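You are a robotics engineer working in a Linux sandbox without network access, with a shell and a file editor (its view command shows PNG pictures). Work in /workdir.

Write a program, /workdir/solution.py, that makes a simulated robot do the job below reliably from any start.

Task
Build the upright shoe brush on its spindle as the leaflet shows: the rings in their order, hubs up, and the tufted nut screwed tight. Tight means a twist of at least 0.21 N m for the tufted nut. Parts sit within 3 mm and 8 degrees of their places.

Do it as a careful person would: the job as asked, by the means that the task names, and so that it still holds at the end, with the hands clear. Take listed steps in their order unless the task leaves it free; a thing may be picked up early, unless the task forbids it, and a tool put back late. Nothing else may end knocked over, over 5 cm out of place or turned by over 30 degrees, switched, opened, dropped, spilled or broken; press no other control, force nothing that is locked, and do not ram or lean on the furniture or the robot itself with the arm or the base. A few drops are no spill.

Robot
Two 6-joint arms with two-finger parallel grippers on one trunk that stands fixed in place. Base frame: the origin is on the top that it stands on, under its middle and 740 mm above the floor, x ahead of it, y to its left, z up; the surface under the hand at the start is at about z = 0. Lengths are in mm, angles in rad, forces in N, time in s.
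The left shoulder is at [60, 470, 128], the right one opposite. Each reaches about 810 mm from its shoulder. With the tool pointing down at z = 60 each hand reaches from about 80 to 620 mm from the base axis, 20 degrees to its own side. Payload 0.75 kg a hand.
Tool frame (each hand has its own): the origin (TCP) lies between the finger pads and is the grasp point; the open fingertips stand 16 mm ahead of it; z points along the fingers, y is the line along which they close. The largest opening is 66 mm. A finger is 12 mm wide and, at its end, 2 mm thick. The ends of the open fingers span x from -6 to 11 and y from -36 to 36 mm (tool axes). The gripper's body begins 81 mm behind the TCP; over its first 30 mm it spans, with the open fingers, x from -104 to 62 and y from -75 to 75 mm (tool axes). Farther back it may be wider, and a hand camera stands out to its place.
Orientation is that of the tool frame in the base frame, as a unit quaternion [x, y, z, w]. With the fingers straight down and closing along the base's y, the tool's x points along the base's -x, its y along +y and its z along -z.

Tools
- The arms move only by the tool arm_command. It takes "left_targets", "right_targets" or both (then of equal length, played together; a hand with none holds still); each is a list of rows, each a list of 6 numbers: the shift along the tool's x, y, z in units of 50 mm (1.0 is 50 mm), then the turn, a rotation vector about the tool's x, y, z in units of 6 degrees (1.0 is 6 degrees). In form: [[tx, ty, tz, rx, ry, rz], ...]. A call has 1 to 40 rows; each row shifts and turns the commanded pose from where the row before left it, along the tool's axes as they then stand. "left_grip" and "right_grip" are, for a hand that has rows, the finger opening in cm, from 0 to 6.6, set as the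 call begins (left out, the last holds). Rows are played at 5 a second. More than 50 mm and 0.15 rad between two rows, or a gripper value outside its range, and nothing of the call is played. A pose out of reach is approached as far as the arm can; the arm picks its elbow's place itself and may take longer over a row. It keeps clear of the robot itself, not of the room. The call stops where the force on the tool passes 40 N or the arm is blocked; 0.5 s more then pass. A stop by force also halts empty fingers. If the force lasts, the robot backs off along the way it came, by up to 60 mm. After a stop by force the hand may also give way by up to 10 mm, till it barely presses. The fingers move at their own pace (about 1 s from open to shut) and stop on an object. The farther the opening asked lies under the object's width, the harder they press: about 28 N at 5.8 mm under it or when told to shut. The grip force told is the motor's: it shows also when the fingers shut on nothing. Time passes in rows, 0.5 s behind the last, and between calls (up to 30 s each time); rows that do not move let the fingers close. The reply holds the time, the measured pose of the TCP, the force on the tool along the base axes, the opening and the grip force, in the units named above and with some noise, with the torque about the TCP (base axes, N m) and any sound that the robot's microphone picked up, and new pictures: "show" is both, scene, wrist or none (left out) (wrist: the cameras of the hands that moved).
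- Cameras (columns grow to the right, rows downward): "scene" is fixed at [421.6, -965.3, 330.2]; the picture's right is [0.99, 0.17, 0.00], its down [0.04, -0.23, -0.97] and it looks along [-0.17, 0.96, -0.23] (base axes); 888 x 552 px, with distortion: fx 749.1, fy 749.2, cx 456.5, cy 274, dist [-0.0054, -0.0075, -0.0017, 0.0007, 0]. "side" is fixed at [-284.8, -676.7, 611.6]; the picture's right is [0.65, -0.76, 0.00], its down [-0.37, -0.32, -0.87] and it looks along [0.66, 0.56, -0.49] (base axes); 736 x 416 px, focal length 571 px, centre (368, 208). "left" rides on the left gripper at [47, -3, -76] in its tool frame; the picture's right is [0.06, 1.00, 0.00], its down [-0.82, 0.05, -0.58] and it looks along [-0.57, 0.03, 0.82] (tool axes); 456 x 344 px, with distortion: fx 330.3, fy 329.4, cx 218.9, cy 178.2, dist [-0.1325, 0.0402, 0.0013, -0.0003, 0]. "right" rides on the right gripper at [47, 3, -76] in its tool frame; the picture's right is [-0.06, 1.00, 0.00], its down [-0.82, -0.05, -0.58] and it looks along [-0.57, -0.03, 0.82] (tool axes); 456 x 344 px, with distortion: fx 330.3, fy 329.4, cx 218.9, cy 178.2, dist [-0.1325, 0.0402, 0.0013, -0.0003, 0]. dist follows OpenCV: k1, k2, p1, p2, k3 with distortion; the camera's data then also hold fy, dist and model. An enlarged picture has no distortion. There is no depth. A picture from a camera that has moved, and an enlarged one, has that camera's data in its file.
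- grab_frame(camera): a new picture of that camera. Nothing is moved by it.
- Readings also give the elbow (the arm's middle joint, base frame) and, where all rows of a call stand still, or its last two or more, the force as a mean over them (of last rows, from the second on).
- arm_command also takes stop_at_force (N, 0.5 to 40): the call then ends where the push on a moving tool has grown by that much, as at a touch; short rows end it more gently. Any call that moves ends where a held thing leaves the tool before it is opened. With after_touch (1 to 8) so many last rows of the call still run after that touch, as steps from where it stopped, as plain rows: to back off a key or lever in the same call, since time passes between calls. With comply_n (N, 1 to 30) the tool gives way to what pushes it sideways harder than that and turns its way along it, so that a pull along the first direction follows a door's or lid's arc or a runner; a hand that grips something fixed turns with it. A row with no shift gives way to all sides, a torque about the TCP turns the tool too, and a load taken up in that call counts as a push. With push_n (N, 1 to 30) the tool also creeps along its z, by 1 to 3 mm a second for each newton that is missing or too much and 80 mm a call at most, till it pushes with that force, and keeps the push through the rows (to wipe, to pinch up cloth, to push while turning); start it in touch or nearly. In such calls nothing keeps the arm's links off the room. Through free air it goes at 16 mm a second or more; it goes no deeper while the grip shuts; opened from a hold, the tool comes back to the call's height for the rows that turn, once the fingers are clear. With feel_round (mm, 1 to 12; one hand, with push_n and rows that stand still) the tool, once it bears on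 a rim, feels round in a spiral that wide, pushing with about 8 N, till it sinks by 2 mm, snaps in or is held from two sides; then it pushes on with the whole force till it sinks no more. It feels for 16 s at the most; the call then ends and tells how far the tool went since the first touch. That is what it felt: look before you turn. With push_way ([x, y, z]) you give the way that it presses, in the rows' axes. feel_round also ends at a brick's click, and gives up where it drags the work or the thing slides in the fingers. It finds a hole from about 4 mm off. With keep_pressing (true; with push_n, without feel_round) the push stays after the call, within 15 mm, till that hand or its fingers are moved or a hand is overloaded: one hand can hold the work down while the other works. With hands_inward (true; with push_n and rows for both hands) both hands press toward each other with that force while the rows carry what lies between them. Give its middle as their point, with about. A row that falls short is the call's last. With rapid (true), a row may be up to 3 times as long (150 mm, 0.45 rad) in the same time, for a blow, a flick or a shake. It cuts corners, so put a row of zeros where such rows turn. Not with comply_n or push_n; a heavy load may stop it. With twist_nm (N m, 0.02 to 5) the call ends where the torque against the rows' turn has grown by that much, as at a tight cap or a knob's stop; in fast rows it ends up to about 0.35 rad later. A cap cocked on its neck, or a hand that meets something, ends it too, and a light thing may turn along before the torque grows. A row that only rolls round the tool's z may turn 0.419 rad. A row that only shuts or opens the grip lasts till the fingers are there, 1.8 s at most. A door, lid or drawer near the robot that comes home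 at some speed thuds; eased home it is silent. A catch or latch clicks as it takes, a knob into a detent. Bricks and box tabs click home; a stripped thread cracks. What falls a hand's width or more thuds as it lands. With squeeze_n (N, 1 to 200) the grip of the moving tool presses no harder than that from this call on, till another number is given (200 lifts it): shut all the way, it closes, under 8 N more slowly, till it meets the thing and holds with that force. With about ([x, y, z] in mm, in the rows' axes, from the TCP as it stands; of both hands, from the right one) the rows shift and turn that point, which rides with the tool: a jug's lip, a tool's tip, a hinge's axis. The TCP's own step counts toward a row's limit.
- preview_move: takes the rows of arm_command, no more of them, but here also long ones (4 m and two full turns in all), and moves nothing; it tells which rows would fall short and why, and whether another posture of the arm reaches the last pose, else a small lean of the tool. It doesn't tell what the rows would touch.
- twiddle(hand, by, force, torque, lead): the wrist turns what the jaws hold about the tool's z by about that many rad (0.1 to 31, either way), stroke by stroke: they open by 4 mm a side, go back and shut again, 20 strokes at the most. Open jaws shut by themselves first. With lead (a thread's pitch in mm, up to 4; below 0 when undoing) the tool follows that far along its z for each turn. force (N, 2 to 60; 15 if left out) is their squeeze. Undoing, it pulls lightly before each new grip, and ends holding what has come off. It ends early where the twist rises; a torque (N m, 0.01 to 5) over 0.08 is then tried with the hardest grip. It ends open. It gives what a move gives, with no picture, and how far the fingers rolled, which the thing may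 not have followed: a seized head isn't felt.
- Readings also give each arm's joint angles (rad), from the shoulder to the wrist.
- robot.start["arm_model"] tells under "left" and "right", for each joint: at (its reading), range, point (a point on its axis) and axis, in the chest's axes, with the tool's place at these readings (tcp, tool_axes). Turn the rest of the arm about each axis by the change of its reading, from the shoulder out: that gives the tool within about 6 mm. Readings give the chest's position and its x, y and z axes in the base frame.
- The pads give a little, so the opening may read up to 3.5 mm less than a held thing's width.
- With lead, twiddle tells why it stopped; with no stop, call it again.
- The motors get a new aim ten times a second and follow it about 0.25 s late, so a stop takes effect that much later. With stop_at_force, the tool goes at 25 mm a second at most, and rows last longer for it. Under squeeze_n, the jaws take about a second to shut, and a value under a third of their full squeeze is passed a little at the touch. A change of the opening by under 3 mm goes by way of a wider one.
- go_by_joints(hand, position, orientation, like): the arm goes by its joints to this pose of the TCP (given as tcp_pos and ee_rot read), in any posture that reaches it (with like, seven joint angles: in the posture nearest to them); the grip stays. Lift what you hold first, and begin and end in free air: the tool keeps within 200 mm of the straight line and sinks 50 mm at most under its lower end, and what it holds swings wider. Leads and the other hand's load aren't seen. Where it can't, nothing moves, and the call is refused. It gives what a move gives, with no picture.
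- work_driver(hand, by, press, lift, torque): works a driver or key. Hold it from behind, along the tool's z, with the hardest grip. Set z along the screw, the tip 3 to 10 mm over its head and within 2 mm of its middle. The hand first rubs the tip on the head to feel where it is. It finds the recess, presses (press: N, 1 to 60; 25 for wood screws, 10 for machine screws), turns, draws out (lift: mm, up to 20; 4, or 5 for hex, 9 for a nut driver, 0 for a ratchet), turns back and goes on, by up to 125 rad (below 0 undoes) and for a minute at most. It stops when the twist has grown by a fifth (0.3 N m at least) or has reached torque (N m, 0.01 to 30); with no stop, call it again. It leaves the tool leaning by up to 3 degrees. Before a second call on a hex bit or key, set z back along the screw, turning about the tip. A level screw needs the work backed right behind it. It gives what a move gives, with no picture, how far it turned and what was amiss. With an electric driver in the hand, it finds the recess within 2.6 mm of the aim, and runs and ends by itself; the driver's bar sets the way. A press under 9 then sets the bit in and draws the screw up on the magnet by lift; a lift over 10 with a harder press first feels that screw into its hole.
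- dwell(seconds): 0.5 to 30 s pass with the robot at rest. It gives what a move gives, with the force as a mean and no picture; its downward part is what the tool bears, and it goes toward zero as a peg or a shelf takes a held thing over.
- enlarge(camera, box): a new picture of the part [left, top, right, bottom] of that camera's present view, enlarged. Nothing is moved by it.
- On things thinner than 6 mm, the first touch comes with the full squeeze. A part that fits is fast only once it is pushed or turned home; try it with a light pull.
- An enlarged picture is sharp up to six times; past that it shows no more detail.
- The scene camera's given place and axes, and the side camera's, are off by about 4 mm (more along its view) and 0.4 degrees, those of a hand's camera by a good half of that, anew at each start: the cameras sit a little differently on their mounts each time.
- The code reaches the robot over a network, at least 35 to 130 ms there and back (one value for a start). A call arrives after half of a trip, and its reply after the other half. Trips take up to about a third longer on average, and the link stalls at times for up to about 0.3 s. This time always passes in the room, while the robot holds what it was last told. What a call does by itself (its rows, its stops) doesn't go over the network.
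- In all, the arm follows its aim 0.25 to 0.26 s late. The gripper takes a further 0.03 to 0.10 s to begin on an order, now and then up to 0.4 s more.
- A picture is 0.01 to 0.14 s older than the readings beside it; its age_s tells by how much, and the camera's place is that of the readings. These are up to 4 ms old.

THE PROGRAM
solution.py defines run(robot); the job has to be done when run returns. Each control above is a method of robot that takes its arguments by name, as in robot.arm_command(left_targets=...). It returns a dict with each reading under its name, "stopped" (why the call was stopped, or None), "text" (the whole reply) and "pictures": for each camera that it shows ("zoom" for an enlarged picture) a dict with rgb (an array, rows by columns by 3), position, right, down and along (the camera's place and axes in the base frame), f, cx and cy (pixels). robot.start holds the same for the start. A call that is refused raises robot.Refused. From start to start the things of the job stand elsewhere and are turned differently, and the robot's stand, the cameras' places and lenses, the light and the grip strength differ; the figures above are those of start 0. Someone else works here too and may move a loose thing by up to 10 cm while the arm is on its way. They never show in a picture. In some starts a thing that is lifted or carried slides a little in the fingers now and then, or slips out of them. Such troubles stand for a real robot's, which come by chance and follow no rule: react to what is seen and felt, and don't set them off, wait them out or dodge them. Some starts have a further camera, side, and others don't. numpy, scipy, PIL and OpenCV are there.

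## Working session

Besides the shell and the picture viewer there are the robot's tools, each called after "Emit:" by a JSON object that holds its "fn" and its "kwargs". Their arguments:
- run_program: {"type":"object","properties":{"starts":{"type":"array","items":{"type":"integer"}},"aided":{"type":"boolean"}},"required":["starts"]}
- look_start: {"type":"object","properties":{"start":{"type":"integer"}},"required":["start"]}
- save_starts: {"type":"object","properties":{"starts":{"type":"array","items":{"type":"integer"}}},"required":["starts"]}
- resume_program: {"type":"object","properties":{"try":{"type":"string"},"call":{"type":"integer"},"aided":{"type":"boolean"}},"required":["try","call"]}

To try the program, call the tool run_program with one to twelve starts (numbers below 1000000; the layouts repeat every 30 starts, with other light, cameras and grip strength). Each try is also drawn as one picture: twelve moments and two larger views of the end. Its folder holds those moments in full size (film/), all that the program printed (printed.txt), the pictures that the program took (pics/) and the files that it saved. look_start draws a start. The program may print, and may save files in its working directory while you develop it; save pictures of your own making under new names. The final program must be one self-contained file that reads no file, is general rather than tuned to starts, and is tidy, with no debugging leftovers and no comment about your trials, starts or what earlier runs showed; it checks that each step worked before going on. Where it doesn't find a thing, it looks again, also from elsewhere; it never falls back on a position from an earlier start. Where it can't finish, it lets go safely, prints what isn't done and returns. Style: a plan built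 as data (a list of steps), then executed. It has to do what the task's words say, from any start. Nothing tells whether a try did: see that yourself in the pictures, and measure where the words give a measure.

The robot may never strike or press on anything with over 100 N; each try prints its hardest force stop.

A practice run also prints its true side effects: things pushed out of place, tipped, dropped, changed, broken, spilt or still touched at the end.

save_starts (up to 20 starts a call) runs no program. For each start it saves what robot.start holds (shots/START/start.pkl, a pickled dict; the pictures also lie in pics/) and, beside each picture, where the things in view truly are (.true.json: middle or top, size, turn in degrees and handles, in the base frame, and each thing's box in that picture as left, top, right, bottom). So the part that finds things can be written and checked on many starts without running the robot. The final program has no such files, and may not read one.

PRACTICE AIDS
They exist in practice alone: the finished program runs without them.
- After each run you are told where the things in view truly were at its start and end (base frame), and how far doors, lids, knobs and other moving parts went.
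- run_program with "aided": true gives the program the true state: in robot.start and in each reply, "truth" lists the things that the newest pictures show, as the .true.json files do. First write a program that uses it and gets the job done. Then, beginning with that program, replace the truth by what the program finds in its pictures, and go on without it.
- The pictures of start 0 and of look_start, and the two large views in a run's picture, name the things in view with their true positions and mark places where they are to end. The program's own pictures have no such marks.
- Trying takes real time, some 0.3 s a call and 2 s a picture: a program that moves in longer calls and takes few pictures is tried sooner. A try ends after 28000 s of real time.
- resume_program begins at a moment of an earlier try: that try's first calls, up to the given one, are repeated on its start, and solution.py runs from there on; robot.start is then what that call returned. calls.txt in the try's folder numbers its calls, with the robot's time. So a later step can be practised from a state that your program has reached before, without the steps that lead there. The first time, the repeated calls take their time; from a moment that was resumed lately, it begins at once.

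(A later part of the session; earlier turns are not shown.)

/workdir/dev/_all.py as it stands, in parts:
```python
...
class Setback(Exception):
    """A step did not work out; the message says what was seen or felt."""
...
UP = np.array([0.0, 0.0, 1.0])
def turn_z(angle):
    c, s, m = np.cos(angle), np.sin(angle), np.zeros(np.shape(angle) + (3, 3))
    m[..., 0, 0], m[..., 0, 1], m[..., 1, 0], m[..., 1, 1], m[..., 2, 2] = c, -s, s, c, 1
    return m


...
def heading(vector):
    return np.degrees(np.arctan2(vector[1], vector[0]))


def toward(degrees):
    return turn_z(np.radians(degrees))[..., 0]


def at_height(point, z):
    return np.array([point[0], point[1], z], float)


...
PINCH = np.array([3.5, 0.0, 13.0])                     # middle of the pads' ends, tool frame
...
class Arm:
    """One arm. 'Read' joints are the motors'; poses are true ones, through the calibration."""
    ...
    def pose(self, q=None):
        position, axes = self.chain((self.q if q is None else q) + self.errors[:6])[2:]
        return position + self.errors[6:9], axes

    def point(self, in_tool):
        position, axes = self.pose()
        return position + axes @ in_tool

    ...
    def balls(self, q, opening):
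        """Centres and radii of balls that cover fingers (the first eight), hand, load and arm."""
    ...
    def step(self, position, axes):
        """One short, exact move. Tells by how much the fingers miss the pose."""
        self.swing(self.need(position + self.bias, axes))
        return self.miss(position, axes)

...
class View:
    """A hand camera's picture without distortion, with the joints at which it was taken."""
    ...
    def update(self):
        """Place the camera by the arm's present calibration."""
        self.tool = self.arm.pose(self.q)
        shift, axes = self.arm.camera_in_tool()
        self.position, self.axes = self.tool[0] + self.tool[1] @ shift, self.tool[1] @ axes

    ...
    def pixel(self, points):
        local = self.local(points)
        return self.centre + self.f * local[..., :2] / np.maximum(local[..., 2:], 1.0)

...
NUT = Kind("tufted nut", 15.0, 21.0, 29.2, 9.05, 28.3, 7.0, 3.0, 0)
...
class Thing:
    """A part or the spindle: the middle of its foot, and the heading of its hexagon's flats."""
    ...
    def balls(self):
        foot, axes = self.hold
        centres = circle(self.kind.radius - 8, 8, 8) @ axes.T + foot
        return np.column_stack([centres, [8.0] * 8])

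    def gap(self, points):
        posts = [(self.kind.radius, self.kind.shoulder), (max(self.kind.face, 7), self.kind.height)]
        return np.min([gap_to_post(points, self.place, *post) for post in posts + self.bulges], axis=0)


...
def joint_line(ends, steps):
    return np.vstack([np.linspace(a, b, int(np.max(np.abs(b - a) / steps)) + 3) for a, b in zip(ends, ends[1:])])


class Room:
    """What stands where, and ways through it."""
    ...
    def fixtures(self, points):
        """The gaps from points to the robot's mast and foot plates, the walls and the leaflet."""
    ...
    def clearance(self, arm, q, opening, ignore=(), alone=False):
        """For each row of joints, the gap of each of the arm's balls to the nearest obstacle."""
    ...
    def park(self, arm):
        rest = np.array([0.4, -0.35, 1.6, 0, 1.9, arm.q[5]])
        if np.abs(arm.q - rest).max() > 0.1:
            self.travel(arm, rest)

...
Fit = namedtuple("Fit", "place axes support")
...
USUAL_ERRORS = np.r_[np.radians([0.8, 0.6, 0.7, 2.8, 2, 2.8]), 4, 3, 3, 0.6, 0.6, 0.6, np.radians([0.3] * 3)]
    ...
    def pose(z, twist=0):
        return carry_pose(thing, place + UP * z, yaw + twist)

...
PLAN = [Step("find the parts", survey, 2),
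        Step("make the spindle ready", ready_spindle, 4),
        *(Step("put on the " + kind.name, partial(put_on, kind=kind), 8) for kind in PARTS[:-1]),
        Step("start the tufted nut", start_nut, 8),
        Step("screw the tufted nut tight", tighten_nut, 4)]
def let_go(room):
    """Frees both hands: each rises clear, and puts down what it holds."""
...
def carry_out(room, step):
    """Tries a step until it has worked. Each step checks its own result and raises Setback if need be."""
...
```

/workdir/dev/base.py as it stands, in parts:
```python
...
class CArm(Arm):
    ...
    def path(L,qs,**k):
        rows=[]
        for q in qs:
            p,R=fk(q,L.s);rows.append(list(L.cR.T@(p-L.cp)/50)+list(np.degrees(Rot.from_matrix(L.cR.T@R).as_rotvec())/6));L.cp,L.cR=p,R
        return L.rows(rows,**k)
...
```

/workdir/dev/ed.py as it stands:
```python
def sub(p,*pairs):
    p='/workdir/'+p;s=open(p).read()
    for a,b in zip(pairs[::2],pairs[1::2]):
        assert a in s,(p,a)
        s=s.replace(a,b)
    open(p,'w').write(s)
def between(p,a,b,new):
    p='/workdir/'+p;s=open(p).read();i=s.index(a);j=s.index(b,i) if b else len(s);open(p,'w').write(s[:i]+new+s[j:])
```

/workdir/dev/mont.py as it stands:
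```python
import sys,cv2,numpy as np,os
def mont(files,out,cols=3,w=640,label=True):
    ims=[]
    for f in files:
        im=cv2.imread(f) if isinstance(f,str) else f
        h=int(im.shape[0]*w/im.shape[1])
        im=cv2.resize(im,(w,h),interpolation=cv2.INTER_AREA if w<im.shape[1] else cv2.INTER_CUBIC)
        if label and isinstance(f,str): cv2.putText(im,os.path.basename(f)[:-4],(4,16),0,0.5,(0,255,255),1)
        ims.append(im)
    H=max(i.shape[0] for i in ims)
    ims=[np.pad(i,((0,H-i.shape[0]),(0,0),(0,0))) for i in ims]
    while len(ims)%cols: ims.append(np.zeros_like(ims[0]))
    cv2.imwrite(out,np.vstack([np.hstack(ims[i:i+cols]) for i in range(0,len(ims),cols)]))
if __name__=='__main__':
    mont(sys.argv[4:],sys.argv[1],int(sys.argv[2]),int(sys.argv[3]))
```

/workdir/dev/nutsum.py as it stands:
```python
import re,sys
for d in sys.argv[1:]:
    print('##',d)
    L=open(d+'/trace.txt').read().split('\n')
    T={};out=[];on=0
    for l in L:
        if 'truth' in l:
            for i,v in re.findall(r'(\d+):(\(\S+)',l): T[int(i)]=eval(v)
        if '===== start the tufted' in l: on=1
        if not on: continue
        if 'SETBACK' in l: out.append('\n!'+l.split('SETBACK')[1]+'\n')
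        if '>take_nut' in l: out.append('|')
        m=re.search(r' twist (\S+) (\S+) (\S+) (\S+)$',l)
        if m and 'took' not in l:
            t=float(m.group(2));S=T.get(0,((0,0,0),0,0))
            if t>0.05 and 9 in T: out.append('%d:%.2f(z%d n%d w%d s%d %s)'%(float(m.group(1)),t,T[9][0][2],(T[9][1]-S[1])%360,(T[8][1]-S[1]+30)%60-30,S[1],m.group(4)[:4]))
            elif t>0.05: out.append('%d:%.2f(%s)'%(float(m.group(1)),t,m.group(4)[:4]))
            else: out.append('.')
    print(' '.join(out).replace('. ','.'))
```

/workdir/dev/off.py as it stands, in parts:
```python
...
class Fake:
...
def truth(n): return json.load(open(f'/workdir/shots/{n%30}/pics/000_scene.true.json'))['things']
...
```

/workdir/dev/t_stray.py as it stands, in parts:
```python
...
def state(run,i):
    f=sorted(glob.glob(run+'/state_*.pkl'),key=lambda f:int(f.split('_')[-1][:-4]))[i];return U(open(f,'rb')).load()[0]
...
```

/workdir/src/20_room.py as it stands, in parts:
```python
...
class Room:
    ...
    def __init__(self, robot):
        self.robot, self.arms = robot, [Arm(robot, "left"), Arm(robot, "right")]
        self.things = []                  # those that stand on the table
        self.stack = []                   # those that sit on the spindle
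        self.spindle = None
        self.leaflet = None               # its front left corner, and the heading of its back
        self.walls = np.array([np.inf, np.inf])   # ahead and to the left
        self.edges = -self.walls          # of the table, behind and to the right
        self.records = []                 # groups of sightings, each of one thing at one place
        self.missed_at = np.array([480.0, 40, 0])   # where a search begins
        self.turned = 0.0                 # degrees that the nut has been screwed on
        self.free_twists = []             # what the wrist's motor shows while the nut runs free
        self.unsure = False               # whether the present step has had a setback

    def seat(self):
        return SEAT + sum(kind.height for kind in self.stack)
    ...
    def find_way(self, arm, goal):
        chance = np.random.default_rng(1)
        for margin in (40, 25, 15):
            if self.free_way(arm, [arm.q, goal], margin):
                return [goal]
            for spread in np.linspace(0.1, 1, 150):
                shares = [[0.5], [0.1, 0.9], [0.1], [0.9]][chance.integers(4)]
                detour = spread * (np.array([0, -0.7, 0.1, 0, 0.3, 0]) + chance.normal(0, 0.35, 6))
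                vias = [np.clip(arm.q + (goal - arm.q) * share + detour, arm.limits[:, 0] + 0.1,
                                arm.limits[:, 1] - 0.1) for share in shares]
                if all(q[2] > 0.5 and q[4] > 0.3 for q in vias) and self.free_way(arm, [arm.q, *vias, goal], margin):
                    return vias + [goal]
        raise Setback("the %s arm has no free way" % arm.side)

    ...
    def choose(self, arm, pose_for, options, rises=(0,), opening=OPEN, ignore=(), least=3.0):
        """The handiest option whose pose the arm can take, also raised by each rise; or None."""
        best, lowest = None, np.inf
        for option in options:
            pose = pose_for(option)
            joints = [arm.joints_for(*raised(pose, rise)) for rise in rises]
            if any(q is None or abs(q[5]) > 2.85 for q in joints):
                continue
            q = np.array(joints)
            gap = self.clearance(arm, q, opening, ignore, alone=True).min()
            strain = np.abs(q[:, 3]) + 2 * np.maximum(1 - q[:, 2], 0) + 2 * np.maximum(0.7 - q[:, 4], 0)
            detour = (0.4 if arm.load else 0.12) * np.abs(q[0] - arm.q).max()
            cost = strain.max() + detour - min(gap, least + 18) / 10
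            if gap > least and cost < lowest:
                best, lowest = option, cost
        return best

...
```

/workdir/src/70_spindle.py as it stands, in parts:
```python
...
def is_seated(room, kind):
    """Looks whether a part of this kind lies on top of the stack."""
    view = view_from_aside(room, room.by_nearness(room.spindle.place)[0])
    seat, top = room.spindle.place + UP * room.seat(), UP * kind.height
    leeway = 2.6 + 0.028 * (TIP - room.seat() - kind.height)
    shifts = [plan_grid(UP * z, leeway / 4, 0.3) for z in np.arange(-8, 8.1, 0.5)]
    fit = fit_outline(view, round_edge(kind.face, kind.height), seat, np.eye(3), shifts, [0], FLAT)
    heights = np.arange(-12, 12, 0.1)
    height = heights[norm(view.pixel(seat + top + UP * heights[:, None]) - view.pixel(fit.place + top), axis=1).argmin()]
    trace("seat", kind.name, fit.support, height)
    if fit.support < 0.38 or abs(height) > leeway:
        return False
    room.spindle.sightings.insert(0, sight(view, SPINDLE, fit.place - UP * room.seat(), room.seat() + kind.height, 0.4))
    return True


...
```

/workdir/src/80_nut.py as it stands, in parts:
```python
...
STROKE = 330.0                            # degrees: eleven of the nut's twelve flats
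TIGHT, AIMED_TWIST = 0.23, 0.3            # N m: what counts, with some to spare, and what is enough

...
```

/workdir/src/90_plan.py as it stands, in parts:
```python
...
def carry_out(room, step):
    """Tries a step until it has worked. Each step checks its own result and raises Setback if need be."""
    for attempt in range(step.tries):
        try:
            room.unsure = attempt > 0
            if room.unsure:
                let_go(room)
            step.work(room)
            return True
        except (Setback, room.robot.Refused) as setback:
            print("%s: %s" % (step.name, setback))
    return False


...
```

```bash
cd /workdir; python dev/nutsum.py runs/029_start*; grep -n "SETBACK" runs/029_start31/trace.txt | head -2; awk '/===== put on the soft ring/{c++} c>=2' runs/029_start31/trace.txt | cut -c1-170 | head -30
```

```text
## runs/029_start19
| .| .| .| .| .| ....2028:0.06(z205 n183 w-3 s-166 28.1) .............2168:0.06(z204 n43 w-3 s-166 28.1) 2178:0.12(z204 n33 w-3 s-166 28.1) 2181:0.10(z204 n30 w-3 s-166 28.1) 2184:0.09(z204 n27 w-3 s-166 28.1) 2187:0.17(z204 n24 w-3 s-166 28.1) 2190:0.19(z204 n21 w-3 s-166 28.1) 2193:0.19(z204 n18 w-3 s-166 28.1) 2196:0.25(z204 n15 w-3 s-166 28.1) 2199:0.24(z204 n12 w-3 s-166 28.1) 2202:0.33(z204 n9 w-3 s-166 28.1) 2205:0.32(z204 n7 w-3 s-166 28.1) 2208:0.40(z204 n5 w-3 s-166 28.1)
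## runs/029_start29
| .| .| .| .| .| ................2148:0.07(z204 n219 w29 s0 28.1) 2158:0.13(z204 n209 w28 s0 28.1) 2161:0.13(z204 n206 w28 s0 28.1) 2164:0.19(z204 n203 w28 s0 28.1) 2167:0.20(z204 n200 w28 s0 28.1) 2170:0.25(z204 n197 w28 s0 28.1) 2173:0.29(z204 n194 w28 s0 28.1) 2176:0.33(z204 n192 w28 s0 28.1) 2179:0.32(z204 n190 w28 s0 28.1)
## runs/029_start30
| .| .| .| .| .| .................2158:0.08(z204 n134 w1 s1 28.2) 2161:0.08(z204 n131 w1 s1 28.2) 2164:0.15(z204 n128 w1 s1 28.2) 2167:0.14(z204 n125 w1 s1 28.2) 2170:0.14(z204 n122 w1 s1 28.2) 2173:0.12(z204 n119 w1 s1 28.2) 2176:0.19(z204 n116 w1 s1 28.2) 2179:0.21(z204 n113 w1 s1 28.2) 2181:0.28(z204 n111 w1 s1 28.2) 2184:0.28(z204 n108 w0 s1 28.2) 2187:0.39(z204 n106 w0 s1 28.2)
## runs/029_start31

## runs/029_start32
| .| .| 1318:0.06(z208 n73 w0 s-152 28.4) | .| .| ...2017:0.06(z205 n95 w0 s-153 28.4) .......2097:0.07(z205 n15 w0 s-153 28.2) ....2147:0.07(z204 n326 w0 s-154 28.2) 2157:0.11(z204 n316 w-1 s-154 28.2) 2160:0.10(z204 n313 w-1 s-154 28.2) 2163:0.10(z204 n310 w-1 s-154 28.2) 2166:0.11(z204 n307 w-1 s-154 28.2) 2169:0.14(z204 n304 w-1 s-154 28.2) 2172:0.17(z204 n301 w-1 s-154 28.2) 2175:0.19(z204 n298 w-1 s-154 28.2) 2178:0.19(z204 n295 w-1 s-154 28.2) 2181:0.23(z204 n293 w-1 s-155 28.2) 2184:0.24(z204 n290 w-1 s-155 28.2) 2186:0.30(z204 n288 w-1 s-155 28.2) 2190:0.36(z204 n284 w-1 s-155 28.2) 2193:0.38(z204 n281 w-1 s-155 28.2)
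## runs/029_start36
| .| .| .| .| .| .................2158:0.13(z204 n127 w-1 s-94 28.4) 2161:0.11(z204 n124 w-1 s-94 28.4) 2164:0.12(z204 n121 w-1 s-94 28.4) 2167:0.14(z204 n118 w-1 s-94 28.4) 2170:0.13(z204 n115 w-1 s-94 28.4) 2173:0.11(z204 n112 w-1 s-94 28.4) 2176:0.17(z204 n109 w-1 s-94 28.4) 2179:0.24(z204 n107 w0 s-95 28.4) 2182:0.20(z204 n104 w-1 s-95 28.4) 2185:0.29(z204 n102 w-1 s-95 28.4) 2188:0.31(z204 n100 w-1 s-96 28.4) 2191:0.29(z204 n98 w-1 s-96 28.3) 2194:0.31(z204 n95 w-1 s-96 28.4)
## runs/029_start37
| .| .| .| .| .| .............2119:0.06(z204 n194 w0 s-46 28.1) ..2149:0.10(z204 n164 w-1 s-46 28.1) 2152:0.06(z204 n161 w-1 s-46 28.1) 2155:0.06(z204 n158 w-2 s-46 28.1) 2164:0.11(z204 n148 w-2 s-46 28.1) 2167:0.14(z204 n145 w-2 s-46 28.1) 2170:0.21(z204 n142 w-2 s-46 28.1) 2173:0.19(z204 n139 w-2 s-46 28.1) 2176:0.20(z204 n136 w-2 s-46 28.1) 2179:0.24(z204 n133 w-2 s-46 28.1) 2182:0.25(z204 n131 w-2 s-46 28.1) 2185:0.32(z204 n128 w-2 s-46 28.1) 2188:0.39(z204 n125 w-2 s-46 28.1)
## runs/029_start39
| .| .| .| .| .| .1996:0.07(z205 n173 w0 s-9 28.1) ...............2156:0.06(z204 n16 w-1 s-12 28.1) 2166:0.11(z204 n6 w-1 s-12 28.1) 2169:0.14(z204 n3 w-1 s-12 28.1) 2172:0.14(z204 n0 w-1 s-12 28.1) 2175:0.17(z204 n357 w-1 s-12 28.1) 2178:0.22(z204 n354 w-1 s-12 28.1) 2181:0.25(z204 n351 w-1 s-12 28.1) 2184:0.23(z204 n348 w-1 s-12 28.1) 2187:0.29(z204 n346 w0 s-13 28.1) 2190:0.29(z204 n343 w0 s-13 28.1) 2193:0.32(z204 n340 w0 s-13 28.1)
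362: 354.1 #276   !SETBACK the left arm has no free way
375: 363.4 #282   !SETBACK the left arm has no free way
 354.1 #276 ===== put on the soft ring 4
 354.1 #276 >inspect_part  left <soft ring [-84.6 -92.9]> (330 28)
 354.1 #276   !SETBACK the left arm has no free way
 354.1 #276 >let_go 
 354.1 #276 >view_from_aside  left
 357.9 #278   fit view_base f051 sup 0.40 d [ 0.15  0.23 -0.  ] turn [0.   0.   0.23] at [259.3  87.4  -0. ]
 357.9 #278   fit view_from_aside f051 sup 0.99 d [-0.16 -0.33  0.  ] turn [-0.   -0.   -0.06] at [259.1  87.1  -0. ]
 357.9 #278 fit is_seated f051 sup 0.19 d [-1.  -0.5  5.5] turn [0.   0.   0.02] at [258.1  86.6 160.5]
 357.9 #278 seat soft ring 0.19 5.90
 357.9 #278 >view_from_aside  left
 360.2 #280   fit view_base f052 sup 0.50 d [-0.08  0.25  0.  ] turn [-0.    0.   -0.05] at [259.   87.4   0. ]
 360.2 #280   fit view_from_aside f052 sup 0.98 d [-0.09 -0.57  0.  ] turn [-0.    0.   -0.08] at [259.   86.8   0. ]
 360.2 #280 >view_from_above  left
 363.4 #282   fit view_from_above f053 sup 0.89 d [0.07 0.55 0.  ] turn [ -0.   -0.  -26.7] at [259.   87.3   0. ]
 363.4 #282 >inspect_part  left <soft ring [-84.5 -93. ]> (330 28)
 363.4 #282   !SETBACK the left arm has no free way
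 363.4 #282 >let_go 
 363.4 #282 >view_from_aside  left
 367.1 #284   fit view_base f054 sup 0.41 d [ 0.36  0.31 -0.  ] turn [ 0.   -0.    0.12] at [259.5  87.5  -0. ]
 367.1 #284   fit view_from_aside f054 sup 0.99 d [-0.15 -0.27  0.  ] turn [-0.   -0.   -0.07] at [259.3  87.2   0. ]
 367.1 #284 fit is_seated f054 sup 0.19 d [-0.6 -1.2  4. ] turn [0.   0.   0.01] at [258.7  86.  159. ]
 367.1 #284 seat soft ring 0.19 5.90
 367.1 #284 >view_from_aside  left
 369.3 #286   fit view_base f055 sup 0.47 d [-0.32 -0.07 -0.  ] turn [0.   0.   0.11] at [259.   87.2  -0. ]
 369.3 #286   fit view_from_aside f055 sup 0.97 d [ 0.07 -0.65  0.  ] turn [-0.    0.   -0.06] at [259.1  86.5   0. ]
 369.3 #286 >view_from_above  left
 372.3 #288   fit view_from_above f056 sup 0.96 d [0.32 0.41 0.  ] turn [ -0.   -0.  -26.6] at [259.4  86.9   0. ]
 372.3 #288 >inspect_part  left <soft ring [-84.4 -93. ]> (330 28)
 372.3 #288   !SETBACK the left arm has no free way
 372.3 #288 >let_go 
```

```bash
cd /workdir; grep -B32 -A8 "SETBACK" runs/029_start30/trace.txt | cut -c1-170 | sed 's/  */ /g'; echo; grep -B22 -A12 "SETBACK" runs/029_start36/trace.txt | cut -c1-170 | sed 's/  */ /g'
```

```text
(no output)
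```

```bash
cd /workdir; grep -m1 -B14 -A12 ">let_go" runs/029_start30/trace.txt | sed 's/  */ /g'| cut -c1-150 ; echo; grep -m1 -B12 -A6 ">let_go" runs/029_start36/trace.txt | sed 's/  */ /g' | cut -c1-150
```

```text
 96.5 #64 step [ 199.3 -212.4 20.2] miss [ 0.15 -0.58 0.21] F [2. 1.2 3. ] w 54.90
 97.3 #65 step [ 199.5 -211.9 8.5] miss [ 0.33 -0.12 0.45] F [1.1 0.9 3.1] w 54.90
 99.0 #66 grip 0 w 36.00 N 30.50 tw 0.14 [ 199.2 -211.9 8.1]
 100.6 #67 truth 1:((192,-206,52),-76,0)
 100.6 #67 glide [ 198.1 -211.7 53.3] miss [-1.1 0.1 0.3] F [-0.5 -1.7 -6. ] w 36.00
 100.6 #68 fit look_at_load f007 sup 0.93 d [ 0.17 -0.09 0.55] turn [-0. 0. -0.04] at [ 197.8 -211.7 45.7]
 109.5 #69 truth 1:((346,-19,45),112,9)
 114.8 #73 step [394.1 94.2 222.3] miss [ 0.1 1.3 -4.2] F [ 6.6 13.3 2.2] w 36.00
 116.5 #75 step [393.9 92.9 225.2] miss [-0.2 -0. -1.4] F [ 8.8 19.4 4.1] w 36.00
 116.5 #76 fit look_at_load f008 sup 0.56 d [ 0.6 0.6 -7.1] turn [-0. 0. -0.96] at [393.7 93.4 211.8]
 116.5 #76 fit find_tip f008 sup 0.51 d [-4.6 -3. 0. ] turn [-0. 0. -0.01] at [394.3 94.9 0. ]
 118.3 #78 step [393.7 94.8 222.5] miss [-0.21 0.48 0.87] F [10.8 23.3 5.7] w 36.00
 119.2 #79 step [393.5 94.9 214.4] miss [-0.4 0.6 10.9] F [ 6.6 12.7 4.7] w 36.00
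 120.0 #80 step [393.6 95.1 214.2] miss [-0.4 0.8 16.6] F [ 6.6 15.8 9.7] w 36.00
 120.0 #80 >let_go 
 121.6 #81 glide [391.8 95.3 248.1] miss [-1.7 0.2 4.1] F [ -9.3 -20.4 -9.3] w 36.00
 121.6 #81 >put_down right ([240. 80. 0.] [240. 60. 0.] [240. 40. 0.] [220. 80. 0.] [220. 60. 0.] [200. 80. 0.])
 125.7 #84 fit look_at_load f009 sup 0.41 d [ 0.2 0. -1.8] turn [-0. 0. -0.68] at [241.4 78.8 43.6]
 127.3 #85 glide [239.8 80.3 22.1] miss [0.6 0.6 1.7] F [0.8 2.4 2.8] w 36.00
 128.3 #86 glide [239.6 80.1 16.8] miss [0.5 0.4 1.9] F [-0.1 -3.8 4.7] w 36.00
 129.4 #87 grip 55.00 w 55.20 N 0.10 tw 0.10 [239.6 79.7 14.5]
 131.1 #88 glide [239. 79.2 59. ] miss [-0.1 -0.5 -2.3] F [ 0.7 -1. -5.6] w 55.20
 131.1 #88 >view_from_aside left
 134.7 #89 truth 1:((226,87,7),93,0)
 138.0 #91 fit view_base f010 sup 0.61 d [-0.03 0.65 0. ] turn [ 0. 0. -0.18] at [398.9 98.6 0. ]
 138.0 #91 fit view_from_aside f010 sup 0.96 d [ 0.22 -0.51 0. ] turn [-0. -0. -0.01] at [399.1 98.1 0. ]
 138.0 #91 fit is_seated f010 sup 0.31 d [-0.7 2.7 -8. ] turn [-0. -0. -0.01] at [398.4 100.7 18. ]

 210.9 #160 truth 3:((328,47,124),-90,0)
 210.9 #160 step [327.4 45.3 133.5] miss [-0.4 -0.2 1.9] F [ 1.7 -0.6 5.1] w 21.40
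 211.8 #161 truth 3:((328,47,110),-89,0)
 211.8 #161 step [327.2 45.3 119. ] miss [-0.6 -0.2 2.2] F [ 2. -0.8 4.4] w 21.40
 212.9 #162 truth 3:((328,47,75),-88,0)
 212.9 #162 grip 40.50 w 40.40 N 0.10 tw 0.02 [326.2 46.1 116.6]
 215.1 #163 glide [326.1 45.7 233.1] miss [-1.7 0.2 0.3] F [-9.6 11.4 -7.1] w 40.40
 215.1 #163 >view_from_aside left
 217.4 #165 fit view_base f024 sup 0.41 d [-0.19 0.96 -0. ] turn [-0. 0. 0.19] at [327. 46.1 -0. ]
 217.4 #165 fit view_from_aside f024 sup 0.98 d [ 0.26 -0.42 0. ] turn [-0. -0. -0.02] at [327.3 45.7 -0. ]
 217.4 #165 fit is_seated f024 sup 0.59 d [-0.7 1.9 -2. ] turn [-0. -0. 0.01] at [326.6 47.6 61. ]
 217.4 #165 seat fibre ring 0.59 -7.90
 217.4 #165 >let_go 
 217.4 #165 >view_from_aside left
 219.8 #167 fit view_base f025 sup 0.46 d [-0.27 -0.19 -0. ] turn [-0. -0. 0.05] at [327. 45.5 -0. ]
 219.8 #167 fit view_from_aside f025 sup 0.98 d [ 0.26 -0.25 0. ] turn [-0. 0. -0.08] at [327.3 45.2 0. ]
 219.8 #167 fit is_seated f025 sup 0.60 d [-1.1 -1.7 -5. ] turn [-0. 0. -0.13] at [326.2 43.6 58. ]
 219.8 #167 seat fibre ring 0.60 0.50
 219.8 #167 >view_from_aside left
```

```bash
cd /workdir; python - <<'E'
import cv2,glob,numpy as np
ims=[cv2.imread(glob.glob('runs/029_start36/f0%d*'%i)[0]) for i in (24,25)]
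print(ims[0].shape)
cv2.imwrite('view/a.png',np.hstack([cv2.resize(i,None,fx=1.5,fy=1.5) for i in ims]))
E
grep -h " seat " runs/029_start*/trace.txt runs/026_start*/trace.txt | awk '{print $4, $(NF-1), $NF}' | sort | awk '{a[$1]=a[$1]" "$2"/"$3} END{for(k in a)print k":"a[k]}'
```

```text
(347, 456, 3)
drive: 0.31/-12.00 0.31/-12.00 0.35/-12.00 0.37/-12.00 0.64/-2.50 0.84/-0.30 0.84/-1.40 0.84/-3.70 0.84/0.30 0.84/0.70 0.84/1.50 0.85/-0.00 0.85/-0.20 0.85/0.10 0.85/0.20 0.86/-0.30 0.86/-0.40 0.86/-0.80 0.86/-1.40 0.87/-3.60
soft: 0.15/6.00 0.16/5.90 0.17/5.80 0.19/5.90 0.19/5.90 0.19/6.20 0.20/6.00 0.64/-0.50 0.67/-0.90 0.67/-1.40 0.68/-0.30 0.68/-0.70 0.70/-0.60 0.70/-1.40 0.70/-1.70 0.71/-0.30 0.72/-0.30 0.72/-0.30 0.72/-0.50 0.72/-0.90 0.72/-1.00 0.74/-1.10 0.76/-1.00 0.77/-1.00 0.78/-0.60 0.78/-0.70 0.78/-0.90 0.79/-0.40 0.79/-1.20 0.79/-1.50 0.80/-0.10 0.80/-0.40 0.80/-1.10 0.81/-1.00 0.81/-1.10 0.82/-0.20 0.82/-0.60 0.82/0.10
fibre: 0.13/3.40 0.59/-7.90 0.60/-0.20 0.60/0.50 0.62/0.60 0.63/0.40 0.64/-0.70 0.65/-1.20 0.65/-2.30 0.65/0.50 0.66/-0.10 0.66/-0.30 0.66/-0.80 0.66/-1.70 0.66/1.10 0.67/-0.20 0.67/-0.20 0.67/-0.60 0.67/-1.20 0.67/0.10 0.67/0.50 0.67/0.60 0.68/-0.40 0.68/-0.70 0.68/-0.90 0.68/0.60 0.69/-0.20 0.69/-0.70 0.69/0.20 0.71/-1.70 0.71/0.10 0.72/-0.70 0.72/-0.80 0.73/0.30 0.77/-0.40
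stiff: 0.62/-1.60 0.62/1.20 0.63/-1.40 0.64/-0.00 0.64/-0.80 0.64/-0.90 0.64/0.70 0.65/-0.40 0.66/-0.20 0.66/-0.40 0.67/-0.00 0.67/-1.30 0.68/-3.20 0.69/-0.40 0.69/-0.40 0.69/-0.40 0.69/1.00 0.69/1.50 0.70/-0.00 0.70/0.10 0.70/0.10 0.72/-0.40 0.72/-0.60 0.72/-0.60 0.72/-1.20 0.73/-0.00 0.73/-0.40 0.73/-0.70 0.74/-2.00 0.75/-0.80 0.76/0.40 0.78/1.30
clamp: 0.87/-1.90 0.93/-0.50 0.95/-1.60 0.96/-0.50 0.96/-1.40 0.97/-0.40 0.98/-0.20 0.98/-0.30 0.98/-0.50 0.98/-0.60 0.98/-0.80 0.98/-0.80 0.98/-0.90 0.98/-1.30 0.99/-0.10
```

View /workdir/view/a.png

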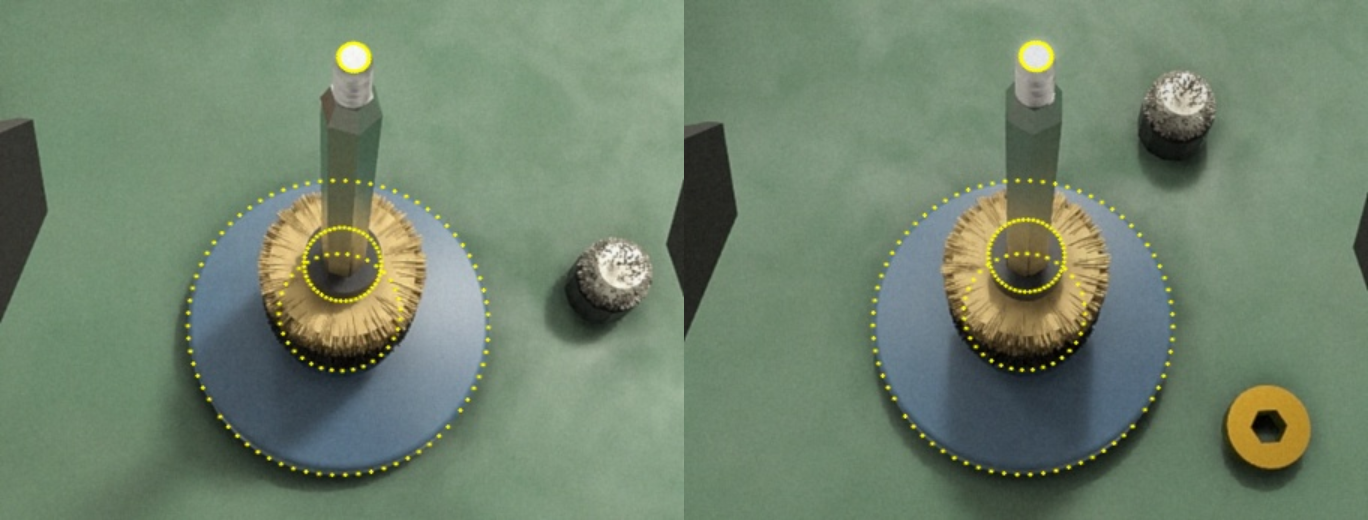

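```bash
cd /workdir; python - <<'E'
import sys; sys.path.insert(0,'dev')
from ed import *
sub('src/70_spindle.py','''    heights = np.arange(-12, 12, 0.1)
    height = heights[norm(view.pixel(seat + top + UP * heights[:, None]) - view.pixel(fit.place + top), axis=1).argmin()]
''','''    heights = np.arange(-20, 20, 0.1)
    misses = view.pixel(seat + top + UP * heights[:, None]) - view.pixel(fit.place + top)
    height = heights[norm(misses, axis=1).argmin()]
''','''    if fit.support < 0.38 or abs(height) > leeway:
''','''    hub = kind.height - kind.shoulder     # its foot may be taken for its top
    if fit.support < 0.38 or not -leeway - hub < height < leeway:
''')
sub('src/80_nut.py','TIGHT, AIMED_TWIST = 0.23, 0.3 ','TIGHT, AIMED_TWIST = 0.23, 0.34')
sub('src/20_room.py','''        self.unsure = False               # whether the present step has had a setback
''','''        self.unsure = False               # whether the present step has had a setback
        self.barred = []                  # arms and postures to which it has found no way
''','''        raise Setback("the %s arm has no free way" % arm.side)''','''        self.barred.append((arm, goal))
        raise Setback("the %s arm has no free way" % arm.side)''',
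'''            q = np.array(joints)
''','''            q = np.array(joints)
            if any(each is arm and np.abs(q - goal)[:, :3].max(axis=1).min() < 0.3 for each, goal in self.barred):
                continue
''')
sub('src/90_plan.py','''    for attempt in range(step.tries):
''','''    room.barred = []
    for attempt in range(step.tries):
''')
E
cat dev/t_stray.py | head -20; ls runs/029_start31/state*; cat dev/t_plan.py | head -60
```

```text
from off import *
import time
class U(pickle.Unpickler):
    def persistent_load(s,p): return None if p[0]=='robot' else [k for k in K if k.name==p[1]][0] if p[0]=='kind' else getattr(S,p[1])
def state(run,i):
    f=sorted(glob.glob(run+'/state_*.pkl'),key=lambda f:int(f.split('_')[-1][:-4]))[i];return U(open(f,'rb')).load()[0]
if __name__=='__main__':
  for run in sorted(glob.glob('/workdir/runs/026*'))[:int(sys.argv[1])]:
    room=state(run,1);t0=time.time();out=[];ims=[]
    for v in wides(run,room)[:12]:
        st=strays(room,v,room.things);out+=[tuple(int(x) for x in p[:2]) for p in st]
        m=strangeness(room,v,room.things);im=v.rgb[:,:,::-1].copy();im[m>0]=im[m>0]//2+np.uint8([127,0,127])
        for p in st:cv2.circle(im,tuple(int(x) for x in v.pixel(p)),20,(0,255,255),2)
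        ims.append(cv2.resize(im,None,fx=.75,fy=.75))
    print(run[-7:],out,round(time.time()-t0,1))
  cv2.imwrite('/workdir/view/a.png',np.vstack([np.hstack(ims[i:i+4]) for i in(0,4,8)]))
runs/029_start31/state_0.pkl
runs/029_start31/state_125.pkl
runs/029_start31/state_181.pkl
runs/029_start31/state_212.pkl
runs/029_start31/state_244.pkl
runs/029_start31/state_276.pkl
runs/029_start31/state_30.pkl
runs/029_start31/state_35.pkl
runs/029_start31/state_73.pkl
from off import *
import time
def true_room(n):
    T=truth(n);room=Room(Fake(n))
    for k,t in zip(K,T):
        th=Thing(k,np.array(t['centre']));th.yaw=t['yaw']+(15 if k is NUT else 0);room.things.append(th)
    room.spindle=room.things[0];L=T[10];room.walls=np.array([L['centre'][0]+155,600]);a=L['yaw']+90
    room.leaflet=at_height(L['centre']+turn_z(np.radians(a))@[-96,210,0],0),a
    return room
if __name__=='__main__':
  lean=float(sys.argv[1])
  for n in range(30):
    room=true_room(n);sp=room.spindle;arm=room.by_nearness(sp.place)[0];out=[n,arm.side[0]];t0=time.time()
    if norm((sp.place-arm.shoulder)[:2])>UPRIGHT_REACH:
        goal,bl=plan_slide(room,arm);out+=['slide',round(norm(goal-sp.place)),[b.kind.name for b in bl]]
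        way=unit(goal-sp.place);yaws=sorted(sp.yaw+90+np.arange(0,360,60),key=lambda y:abs(toward(y)@way))
        out.append([room.choose(arm,lambda yaw:grasp_pose(sp,yaw,48),yaws[:c],(0,80,170),44,[sp],12) is not None for c in(2,4,6)].index(True))
        sp.place=goal
    pose=stroke_pose(arm,sp.place+UP*NUT_ON_TIP)
    out.append(''.join('N' if arm.joints_for(*p) is None else '.' for p in(drawn_back(pose,70,35),drawn_back(pose,24,14),raised(pose,9))))
    for th in room.things[1:]:
        k=th.kind
        arms=[a for a in room.by_nearness(sp.place) if threading_yaw(room,a,k,lambda foot,yaw:pinch_pose(foot+UP*(k.pinch+12),yaw+90,lean)) is not None] if k is not NUT else [arm]
        d=[a for a in room.by_nearness(th.place) if a in arms and choose_grasp(room,a,th,[lean if k is not NUT else 0])]
        h=[a for a in room.arms if choose_grasp(room,a,th,(28,0,40))]
        out.append('%d%s'%(len(arms),d[0].side[0] if d else 'H' if h else 'XXX'))
        room.things.remove(th);room.stack.append(k)
    print(*out,round(time.time()-t0,1))
```

```bash
cd /workdir; cat > dev/t_fuzz.py <<'E'
# kinematics-only fuzz: python t_fuzz.py first last  (perfect motion/perception, one thing moved <=100 mm)
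from off import *
import time,io,contextlib
G={}
def command(s,q): s.goal=q;return q
def watch(s,qs):
    room=G['room'];q=joint_line([s.q]+list(qs),[.03]*5+[.2])
    near=[t for t in room.things if norm((t.place-s.point(PINCH))[:2])<12 or norm((t.place-s.pose(qs[-1])[0])[:2])<12]
    g=room.clearance(s,q,s.opening,near).min()
    if g<G['gap'][0]:
        f=sys._getframe(2)
        while f.f_code.co_name in('step','settle','glide','play','ease','held_up','<genexpr>'):f=f.f_back
        G['gap']=(round(g,1),f.f_code.co_name)
def play(s,commands,grip=None,**o):
    if grip is not None:s.opening=grip
    if len(commands):watch(s,commands);s.q=commands[-1];G['rows']+=len(commands)
def swing(s,q): s.goal=q;s.q=q;s.aim_known=True
def grip(s,o,**k):
    if o==0:
        f=sys._getframe(1).f_locals;o=f['handle'].kind.width if 'handle' in f else f['kind'].width if 'kind' in f else NUT.width
    s.opening=o
def roll(s,d,**k):
    q=s.q+np.eye(6)[5]*s.sign*np.radians(d);watch(s,[q]);s.q=s.goal=q;s.twist=max(G['room'].turned+d-2150,0)*.011
Arm.command,Arm.play,Arm.swing,Arm.grip,Arm.roll=command,play,swing,grip,roll
def view(arm,*a):
    v=View.__new__(View);v.arm,v.q,v.f,v.centre=arm,arm.q,330,np.array([220,170]);v.update();return v
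def fit(view,outline,place,axes,*a):
    f=sys._getframe(1);who=f.f_code.co_name
    if who=='inspect_part':
        t=f.f_locals['thing'];axes=turn_z(np.radians(t.true_yaw if t.yaw is None else t.yaw))
    if who=='view_from_above':axes=turn_z(np.radians(G['room'].spindle.true_yaw))
    if who=='is_seated':return Fit(place,axes,.9 if G['on']>len(G['room'].stack) else 0)
    return Fit(place,axes,.9)
_ld=S.let_down
def ld(room,arm): _ld(room,arm);G['on']+=1
S.let_down=ld
S.wide_view=S.close_view=view;S.fit_outline=fit;S.refresh=S.take_stock=lambda*a:None
def make(seed):
    rng=np.random.default_rng(seed);n=seed%30;T=truth(n);room=Room(Fake(n));R=turn_z(rng.normal(0,.03));d=np.r_[rng.normal(0,8,2),0]
    for k,t in zip(K,T):
        th=Thing(k,R@at_height(t['centre'],0)+d);th.true_yaw=rng.uniform(0,60);room.things.append(th)
    room.spindle=room.things[0];L=T[10];a=L['yaw']+90+heading(R[:,0]);c=R@L['centre']+d;room.walls=np.array([c[0]+155,600])
    room.leaflet=at_height(c+turn_z(np.radians(a))@[-96,210,0],0),a
    room.things=[room.things[i] for i in rng.permutation(10)]
    for arm in room.arms:
        arm.errors=rng.normal(0,1,15).clip(-1.7,1.7)*USUAL_ERRORS;arm.q=arm.goal=np.array([0.4,-0.35,1.6,0,1.9,0])
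    return room,rng
def shove(room,rng):
    th=room.spindle if rng.random()<.4 else room.things[rng.integers(len(room.things))]
    for _ in range(50):
        p=th.place+toward(rng.uniform(0,360))*rng.uniform(30,100);r=th.kind.radius
        if min([norm(p-o.place)-r-o.kind.radius for o in room.things if o is not th]+[room.fixtures(p+UP*5)-r])>GAP:
            th.place=p;return '%s->%d,%d@%d'%(th.kind.name,p[0],p[1],len(room.stack))
GAP=float(os.environ.get('GAP',12))
def one(seed):
    room,rng=make(seed);G.update(room=room,gap=(99,''),rows=0,on=0);when=rng.integers(1,11);out=io.StringIO();ok=True;t0=time.time();what=None
    with contextlib.redirect_stdout(out):
        for i,step in enumerate(PLAN[1:],1):
            if i==when:what=shove(room,rng)
            if not carry_out(room,step):ok=False;break
        try:
            let_go(room);[room.park(a) for a in room.arms]
        except Setback as e:print('park',e)
    L=[l for l in out.getvalue().split('\n') if l and 'took a twist of 0' not in l]
    if L or G['gap'][0]<1 or len(sys.argv)<3:print(seed,'ok' if ok else 'FAIL',what,G['gap'],'%ds'%(time.time()-t0),{l:L.count(l) for l in L},flush=True)
    return room
if __name__=='__main__':
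    for seed in range(int(sys.argv[1]),int(sys.argv[-1])+1):one(seed)
E
cd dev; time python t_fuzz.py 1
```

```text
Traceback (most recent call last):
  File "/workdir/dev/t_fuzz.py", line 68, in <module>
    for seed in range(int(sys.argv[1]),int(sys.argv[-1])+1):one(seed)
                                                            ~~~^^^^^^
  File "/workdir/dev/t_fuzz.py", line 60, in one
    if not carry_out(room,step):ok=False;break
           ~~~~~~~~~^^^^^^^^^^^
  File "/workdir/dev/_all.py", line 1687, in carry_out
    step.work(room)
    ~~~~~~~~~^^^^^^
  File "/workdir/dev/_all.py", line 1510, in put_on
    if not is_seated(room, kind):
           ~~~~~~~~~^^^^^^^^^^^^
  File "/workdir/dev/_all.py", line 1492, in is_seated
    trace("seat", kind.name, fit.support, height)
    ^^^^^
NameError: name 'trace' is not defined. Did you forget to import 'trace'?

real	0m0.894s
user	0m0.843s
sys	0m0.102s
```

```bash
cd /workdir/dev; sed -i 's/^G={}/G={};S.trace=lambda*a:None/' t_fuzz.py; export OMP_NUM_THREADS=1 OPENBLAS_NUM_THREADS=1; time python t_fuzz.py 1; (timeout 560 python t_fuzz.py 0 59 > /tmp/f0.txt 2>&1 & sleep 2; timeout 560 python t_fuzz.py 60 119 > /tmp/f1.txt 2>&1; wait); cut -c1-260 /tmp/f0.txt /tmp/f1.txt
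```

```text
Traceback (most recent call last):
  File "/workdir/dev/t_fuzz.py", line 68, in <module>
    for seed in range(int(sys.argv[1]),int(sys.argv[-1])+1):one(seed)
                                                            ~~~^^^^^^
  File "/workdir/dev/t_fuzz.py", line 60, in one
    if not carry_out(room,step):ok=False;break
           ~~~~~~~~~^^^^^^^^^^^
  File "/workdir/dev/_all.py", line 1687, in carry_out
    step.work(room)
    ~~~~~~~~~^^^^^^
  File "/workdir/dev/_all.py", line 1509, in put_on
    let_down(room, fetch(room, kind, arms))
                   ~~~~~^^^^^^^^^^^^^^^^^^
  File "/workdir/dev/_all.py", line 1304, in fetch
    move_part(room, thing, arms[0])
    ~~~~~~~~~^^^^^^^^^^^^^^^^^^^^^^
  File "/workdir/dev/_all.py", line 1097, in move_part
    look_over(room, spot)
    ~~~~~~~~~^^^^^^^^^^^^
  File "/workdir/dev/_all.py", line 903, in look_over
    take_stock(room, view, spot_things(view))
                           ~~~~~~~~~~~^^^^^^
  File "/workdir/dev/_all.py", line 639, in spot_things
    tint, seen = view.sample(pixels, tints(view.rgb)), unshaded(view, pixels)
                                           ^^^^^^^^
AttributeError: 'View' object has no attribute 'rgb'
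Traceback (most recent call last):
  File "/workdir/dev/t_fuzz.py", line 68, in <module>
    for seed in range(int(sys.argv[1]),int(sys.argv[-1])+1):one(seed)
                                                            ~~~^^^^^^
  File "/workdir/dev/t_fuzz.py", line 60, in one
    if not carry_out(room,step):ok=False;break
           ~~~~~~~~~^^^^^^^^^^^
  File "/workdir/dev/_all.py", line 1687, in carry_out
    step.work(room)
    ~~~~~~~~~^^^^^^
  File "/workdir/dev/_all.py", line 1509, in put_on
    let_down(room, fetch(room, kind, arms))
                   ~~~~~^^^^^^^^^^^^^^^^^^
  File "/workdir/dev/_all.py", line 1304, in fetch
    move_part(room, thing, arms[0])
    ~~~~~~~~~^^^^^^^^^^^^^^^^^^^^^^
  File "/workdir/dev/_all.py", line 1097, in move_part
    look_over(room, spot)
    ~~~~~~~~~^^^^^^^^^^^^
  File "/workdir/dev/_all.py", line 903, in look_over
    take_stock(room, view, spot_things(view))
                           ~~~~~~~~~~~^^^^^^
  File "/workdir/dev/_all.py", line 639, in spot_things
    tint, seen = view.sample(pixels, tints(view.rgb)), unshaded(view, pixels)
                                           ^^^^^^^^
AttributeError: 'View' object has no attribute 'rgb'Traceback (most recent call last):
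  File "/workdir/dev/t_fuzz.py", line 68, in <module>
    for seed in range(int(sys.argv[1]),int(sys.argv[-1])+1):one(seed)
                                                            ~~~^^^^^^
  File "/workdir/dev/t_fuzz.py", line 60, in one
    if not carry_out(room,step):ok=False;break
           ~~~~~~~~~^^^^^^^^^^^
  File "/workdir/dev/_all.py", line 1687, in carry_out
    step.work(room)
    ~~~~~~~~~^^^^^^
  File "/workdir/dev/_all.py", line 1594, in start_nut
    arm = fetch(room, NUT, room.by_nearness(room.spindle.place)[:1])
  File "/workdir/dev/_all.py", line 1304, in fetch
    move_part(room, thing, arms[0])
    ~~~~~~~~~^^^^^^^^^^^^^^^^^^^^^^
  File "/workdir/dev/_all.py", line 1097, in move_part
    look_over(room, spot)
    ~~~~~~~~~^^^^^^^^^^^^
  File "/workdir/dev/_all.py", line 903, in look_over
    take_stock(room, view, spot_things(view))
                           ~~~~~~~~~~~^^^^^^
  File "/workdir/dev/_all.py", line 639, in spot_things
    tint, seen = view.sample(pixels, tints(view.rgb)), unshaded(view, pixels)
                                           ^^^^^^^^
AttributeError: 'View' object has no attribute 'rgb'

real	0m5.017s
user	0m4.699s
sys	0m0.101s
```

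```bash
cd /workdir/dev; sed -i 's/S.refresh=S.take_stock=/S.refresh=S.spot_things=S.take_stock=/' t_fuzz.py; cat > fuzz.sh <<'E'
#!/bin/sh
# fuzz.sh first count
cd /workdir/dev; export OMP_NUM_THREADS=1 OPENBLAS_NUM_THREADS=1
h=$(($2/2))
timeout 560 python t_fuzz.py $1 $(($1+h-1)) > /tmp/f0.txt 2>&1 & sleep 2; timeout 560 python t_fuzz.py $(($1+h)) $(($1+$2-1)) > /tmp/f1.txt 2>&1; wait
cat /tmp/f0.txt /tmp/f1.txt | grep -v '^ ' | cut -c1-240
E
chmod +x fuzz.sh; time ./fuzz.sh 0 120
```

```text
0 ok spindle->428,80@3 (np.float64(-18.7), 'slide_spindle') 3s {}
8 ok tufted nut->-48,-240@8 (np.float64(-48.5), 'tighten_nut') 3s {}
12 ok stiff ring->486,272@0 (np.float64(-3.4), 'slide_spindle') 3s {}
18 ok spindle->351,34@5 (np.float64(-26.8), 'slide_spindle') 1s {}
29 ok spindle->297,102@8 (np.float64(-4.4), 'slide_spindle') 1s {}
30 ok clamp washer->342,-162@6 (np.float64(-1.6), 'slide_spindle') 2s {}
31 ok spindle->268,162@0 (np.float64(13.9), 'start_nut') 8s {'put on the soft ring: the left arm has no free way': 1}
38 ok spindle->58,253@5 (np.float64(-59.8), 'tighten_nut') 3s {}
45 ok spindle->386,24@6 (np.float64(-3.0), 'slide_spindle') 2s {}
52 ok spindle->417,61@7 (np.float64(-14.6), 'slide_spindle') 1s {}
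68 ok spindle->34,237@1 (np.float64(-41.4), 'tighten_nut') 3s {}
75 ok spindle->346,-30@2 (np.float64(-10.6), 'slide_spindle') 4s {}
77 ok spindle->376,28@2 (np.float64(-10.8), 'slide_spindle') 2s {}
80 ok spindle->334,202@0 (np.float64(-0.3), 'pick') 1s {}
94 ok spindle->334,26@0 (np.float64(-1.2), 'slide_spindle') 1s {}
98 ok spindle->188,242@4 (np.float64(-2.9), 'tighten_nut') 3s {}
102 ok spindle->363,-13@4 (np.float64(-5.6), 'slide_spindle') 3s {}
105 ok spindle->380,48@3 (np.float64(-17.2), 'slide_spindle') 3s {}
106 ok spindle->353,-25@8 (np.float64(-15.1), 'slide_spindle') 2s {}
110 ok tufted nut->136,-147@8 (np.float64(-1.4), 'pick') 2s {}
119 ok spindle->309,-45@4 (np.float64(-6.5), 'slide_spindle') 1s {}
real	2m44.266s
user	5m20.309s
sys	0m0.455s
```

```bash
cd /workdir/dev; python - <<'E'
from ed import *
between('dev/t_fuzz.py','def watch','def play','''def watch(s,qs):
    room=G['room'];q=joint_line([s.q]+list(qs),[.03]*5+[.2])
    f=sys._getframe(2)
    while f.f_code.co_name in('step','settle','glide','play','ease','held_up','<genexpr>'):f=f.f_back
    who=f.f_code.co_name
    near=[t for t in room.things if norm((t.place-s.point(PINCH))[:2])<12 or norm((t.place-s.pose(qs[-1])[0])[:2])<12 or (t is room.spindle and who=='slide_spindle')]
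    g=room.clearance(s,q,s.opening,near)
    if g.min()<G['gap'][0]:
        i,b=np.unravel_index(g.argmin(),g.shape);c,r=s.balls(q[i],s.opening);c=c[0,b]
        ob=[t.kind.name for t in room.things if t not in near and abs(t.gap(c)-r[b]-g.min())<1e-3] or ['fixture' if abs(room.fixtures(c)-r[b]-g.min())<1e-3 else 'arm']
        G['gap']=(float(round(g.min(),1)),'%s:%d'%(who,f.f_lineno-f.f_code.co_firstlineno),ob[0],'ball%d'%b,c.round().astype(int).tolist())
''')
E
export OMP_NUM_THREADS=1; for s in 0 8 12 18 29 30 38 45 52 68 75 77 80 94 98 102 105 106 110 119; do python t_fuzz.py $s; done
```

```text
0 ok spindle->428,80@3 (14.1, 'start_nut:8', 'spindle', 'ball23', [395, 120, 219]) 2s {}
8 ok tufted nut->-48,-240@8 (-48.5, 'tighten_nut:20', 'fixture', 'ball24', [5, 606, 397]) 2s {}
12 ok stiff ring->486,272@0 (13.9, 'start_nut:8', 'spindle', 'ball20', [361, -89, 218]) 2s {}
18 ok spindle->351,34@5 (14.1, 'start_nut:8', 'spindle', 'ball23', [332, 68, 218]) 1s {}
29 ok spindle->297,102@8 (6.3, 'pick:16', 'spindle', 'ball17', [242, -54, 51]) 1s {}
30 ok clamp washer->342,-162@6 (14.1, 'start_nut:8', 'spindle', 'ball23', [402, 125, 219]) 2s {}
38 ok spindle->58,253@5 (-59.8, 'tighten_nut:20', 'fixture', 'ball24', [56, 618, 398]) 3s {}
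45 ok spindle->386,24@6 (3.7, 'slide_spindle:19', 'soft ring', 'ball17', [219, -7, 53]) 2s {}
52 ok spindle->417,61@7 (14.1, 'start_nut:8', 'spindle', 'ball25', [385, 108, 218]) 1s {}
68 ok spindle->34,237@1 (-41.4, 'tighten_nut:20', 'fixture', 'ball24', [60, 599, 401]) 3s {}
75 ok spindle->346,-30@2 (13.9, 'start_nut:8', 'spindle', 'ball20', [322, -61, 219]) 4s {}
77 ok spindle->376,28@2 (13.9, 'start_nut:8', 'spindle', 'ball24', [344, 76, 218]) 2s {}
80 ok spindle->334,202@0 (-0.3, 'pick:16', 'fixture', 'ball20', [123, 376, 8]) 2s {}
94 ok spindle->334,26@0 (14.1, 'start_nut:8', 'spindle', 'ball21', [321, 60, 218]) 2s {}
98 ok spindle->188,242@4 (-2.9, 'tighten_nut:20', 'fixture', 'ball24', [5, 561, 416]) 3s {}
102 ok spindle->363,-13@4 (10.6, 'slide_spindle:19', 'soft ring', 'ball17', [205, 20, 53]) 3s {}
105 ok spindle->380,48@3 (9.3, 'slide_spindle:19', 'clamp washer', 'ball17', [450, 202, 53]) 3s {}
106 ok spindle->353,-25@8 (9.1, 'pick:16', 'fixture', 'ball12', [32, 78, 113]) 2s {}
110 ok tufted nut->136,-147@8 (-1.4, 'pick:16', 'fixture', 'ball20', [140, 391, 17]) 2s {}
119 ok spindle->309,-45@4 (14.1, 'start_nut:8', 'spindle', 'ball19', [296, -56, 219]) 1s {}
```

```bash
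cd /workdir/dev; python - <<'E'
from t_stray import *
for run in sorted(glob.glob('/workdir/runs/029*'))[:4]+sorted(glob.glob('/workdir/runs/026*')):
    r=state(run,1);print(run[-7:],r.walls,r.edges,end=' ')
print()
print([(n,int(min(norm((np.array(truth(n)[0]['centre'])-[60,s*470,0])[:2]) for s in(1,-1)))) for n in range(30)])
E
cd ..; python dev/mont.py view/a.png 2 1400 shots/8/pics/000_scene.png shots/8/pics/000_side.png 2>&1 | tail -1
```

```text
start19 [650. 560.] [-170. -584.] start29 [646. 608.] [-174. -604.] start30 [706. 552.] [-118. -656.] start31 [542. 608.] [-254. -600.] Traceback (most recent call last):
  File "<stdin>", line 3, in <module>
AttributeError: 'Room' object has no attribute 'edges'
```

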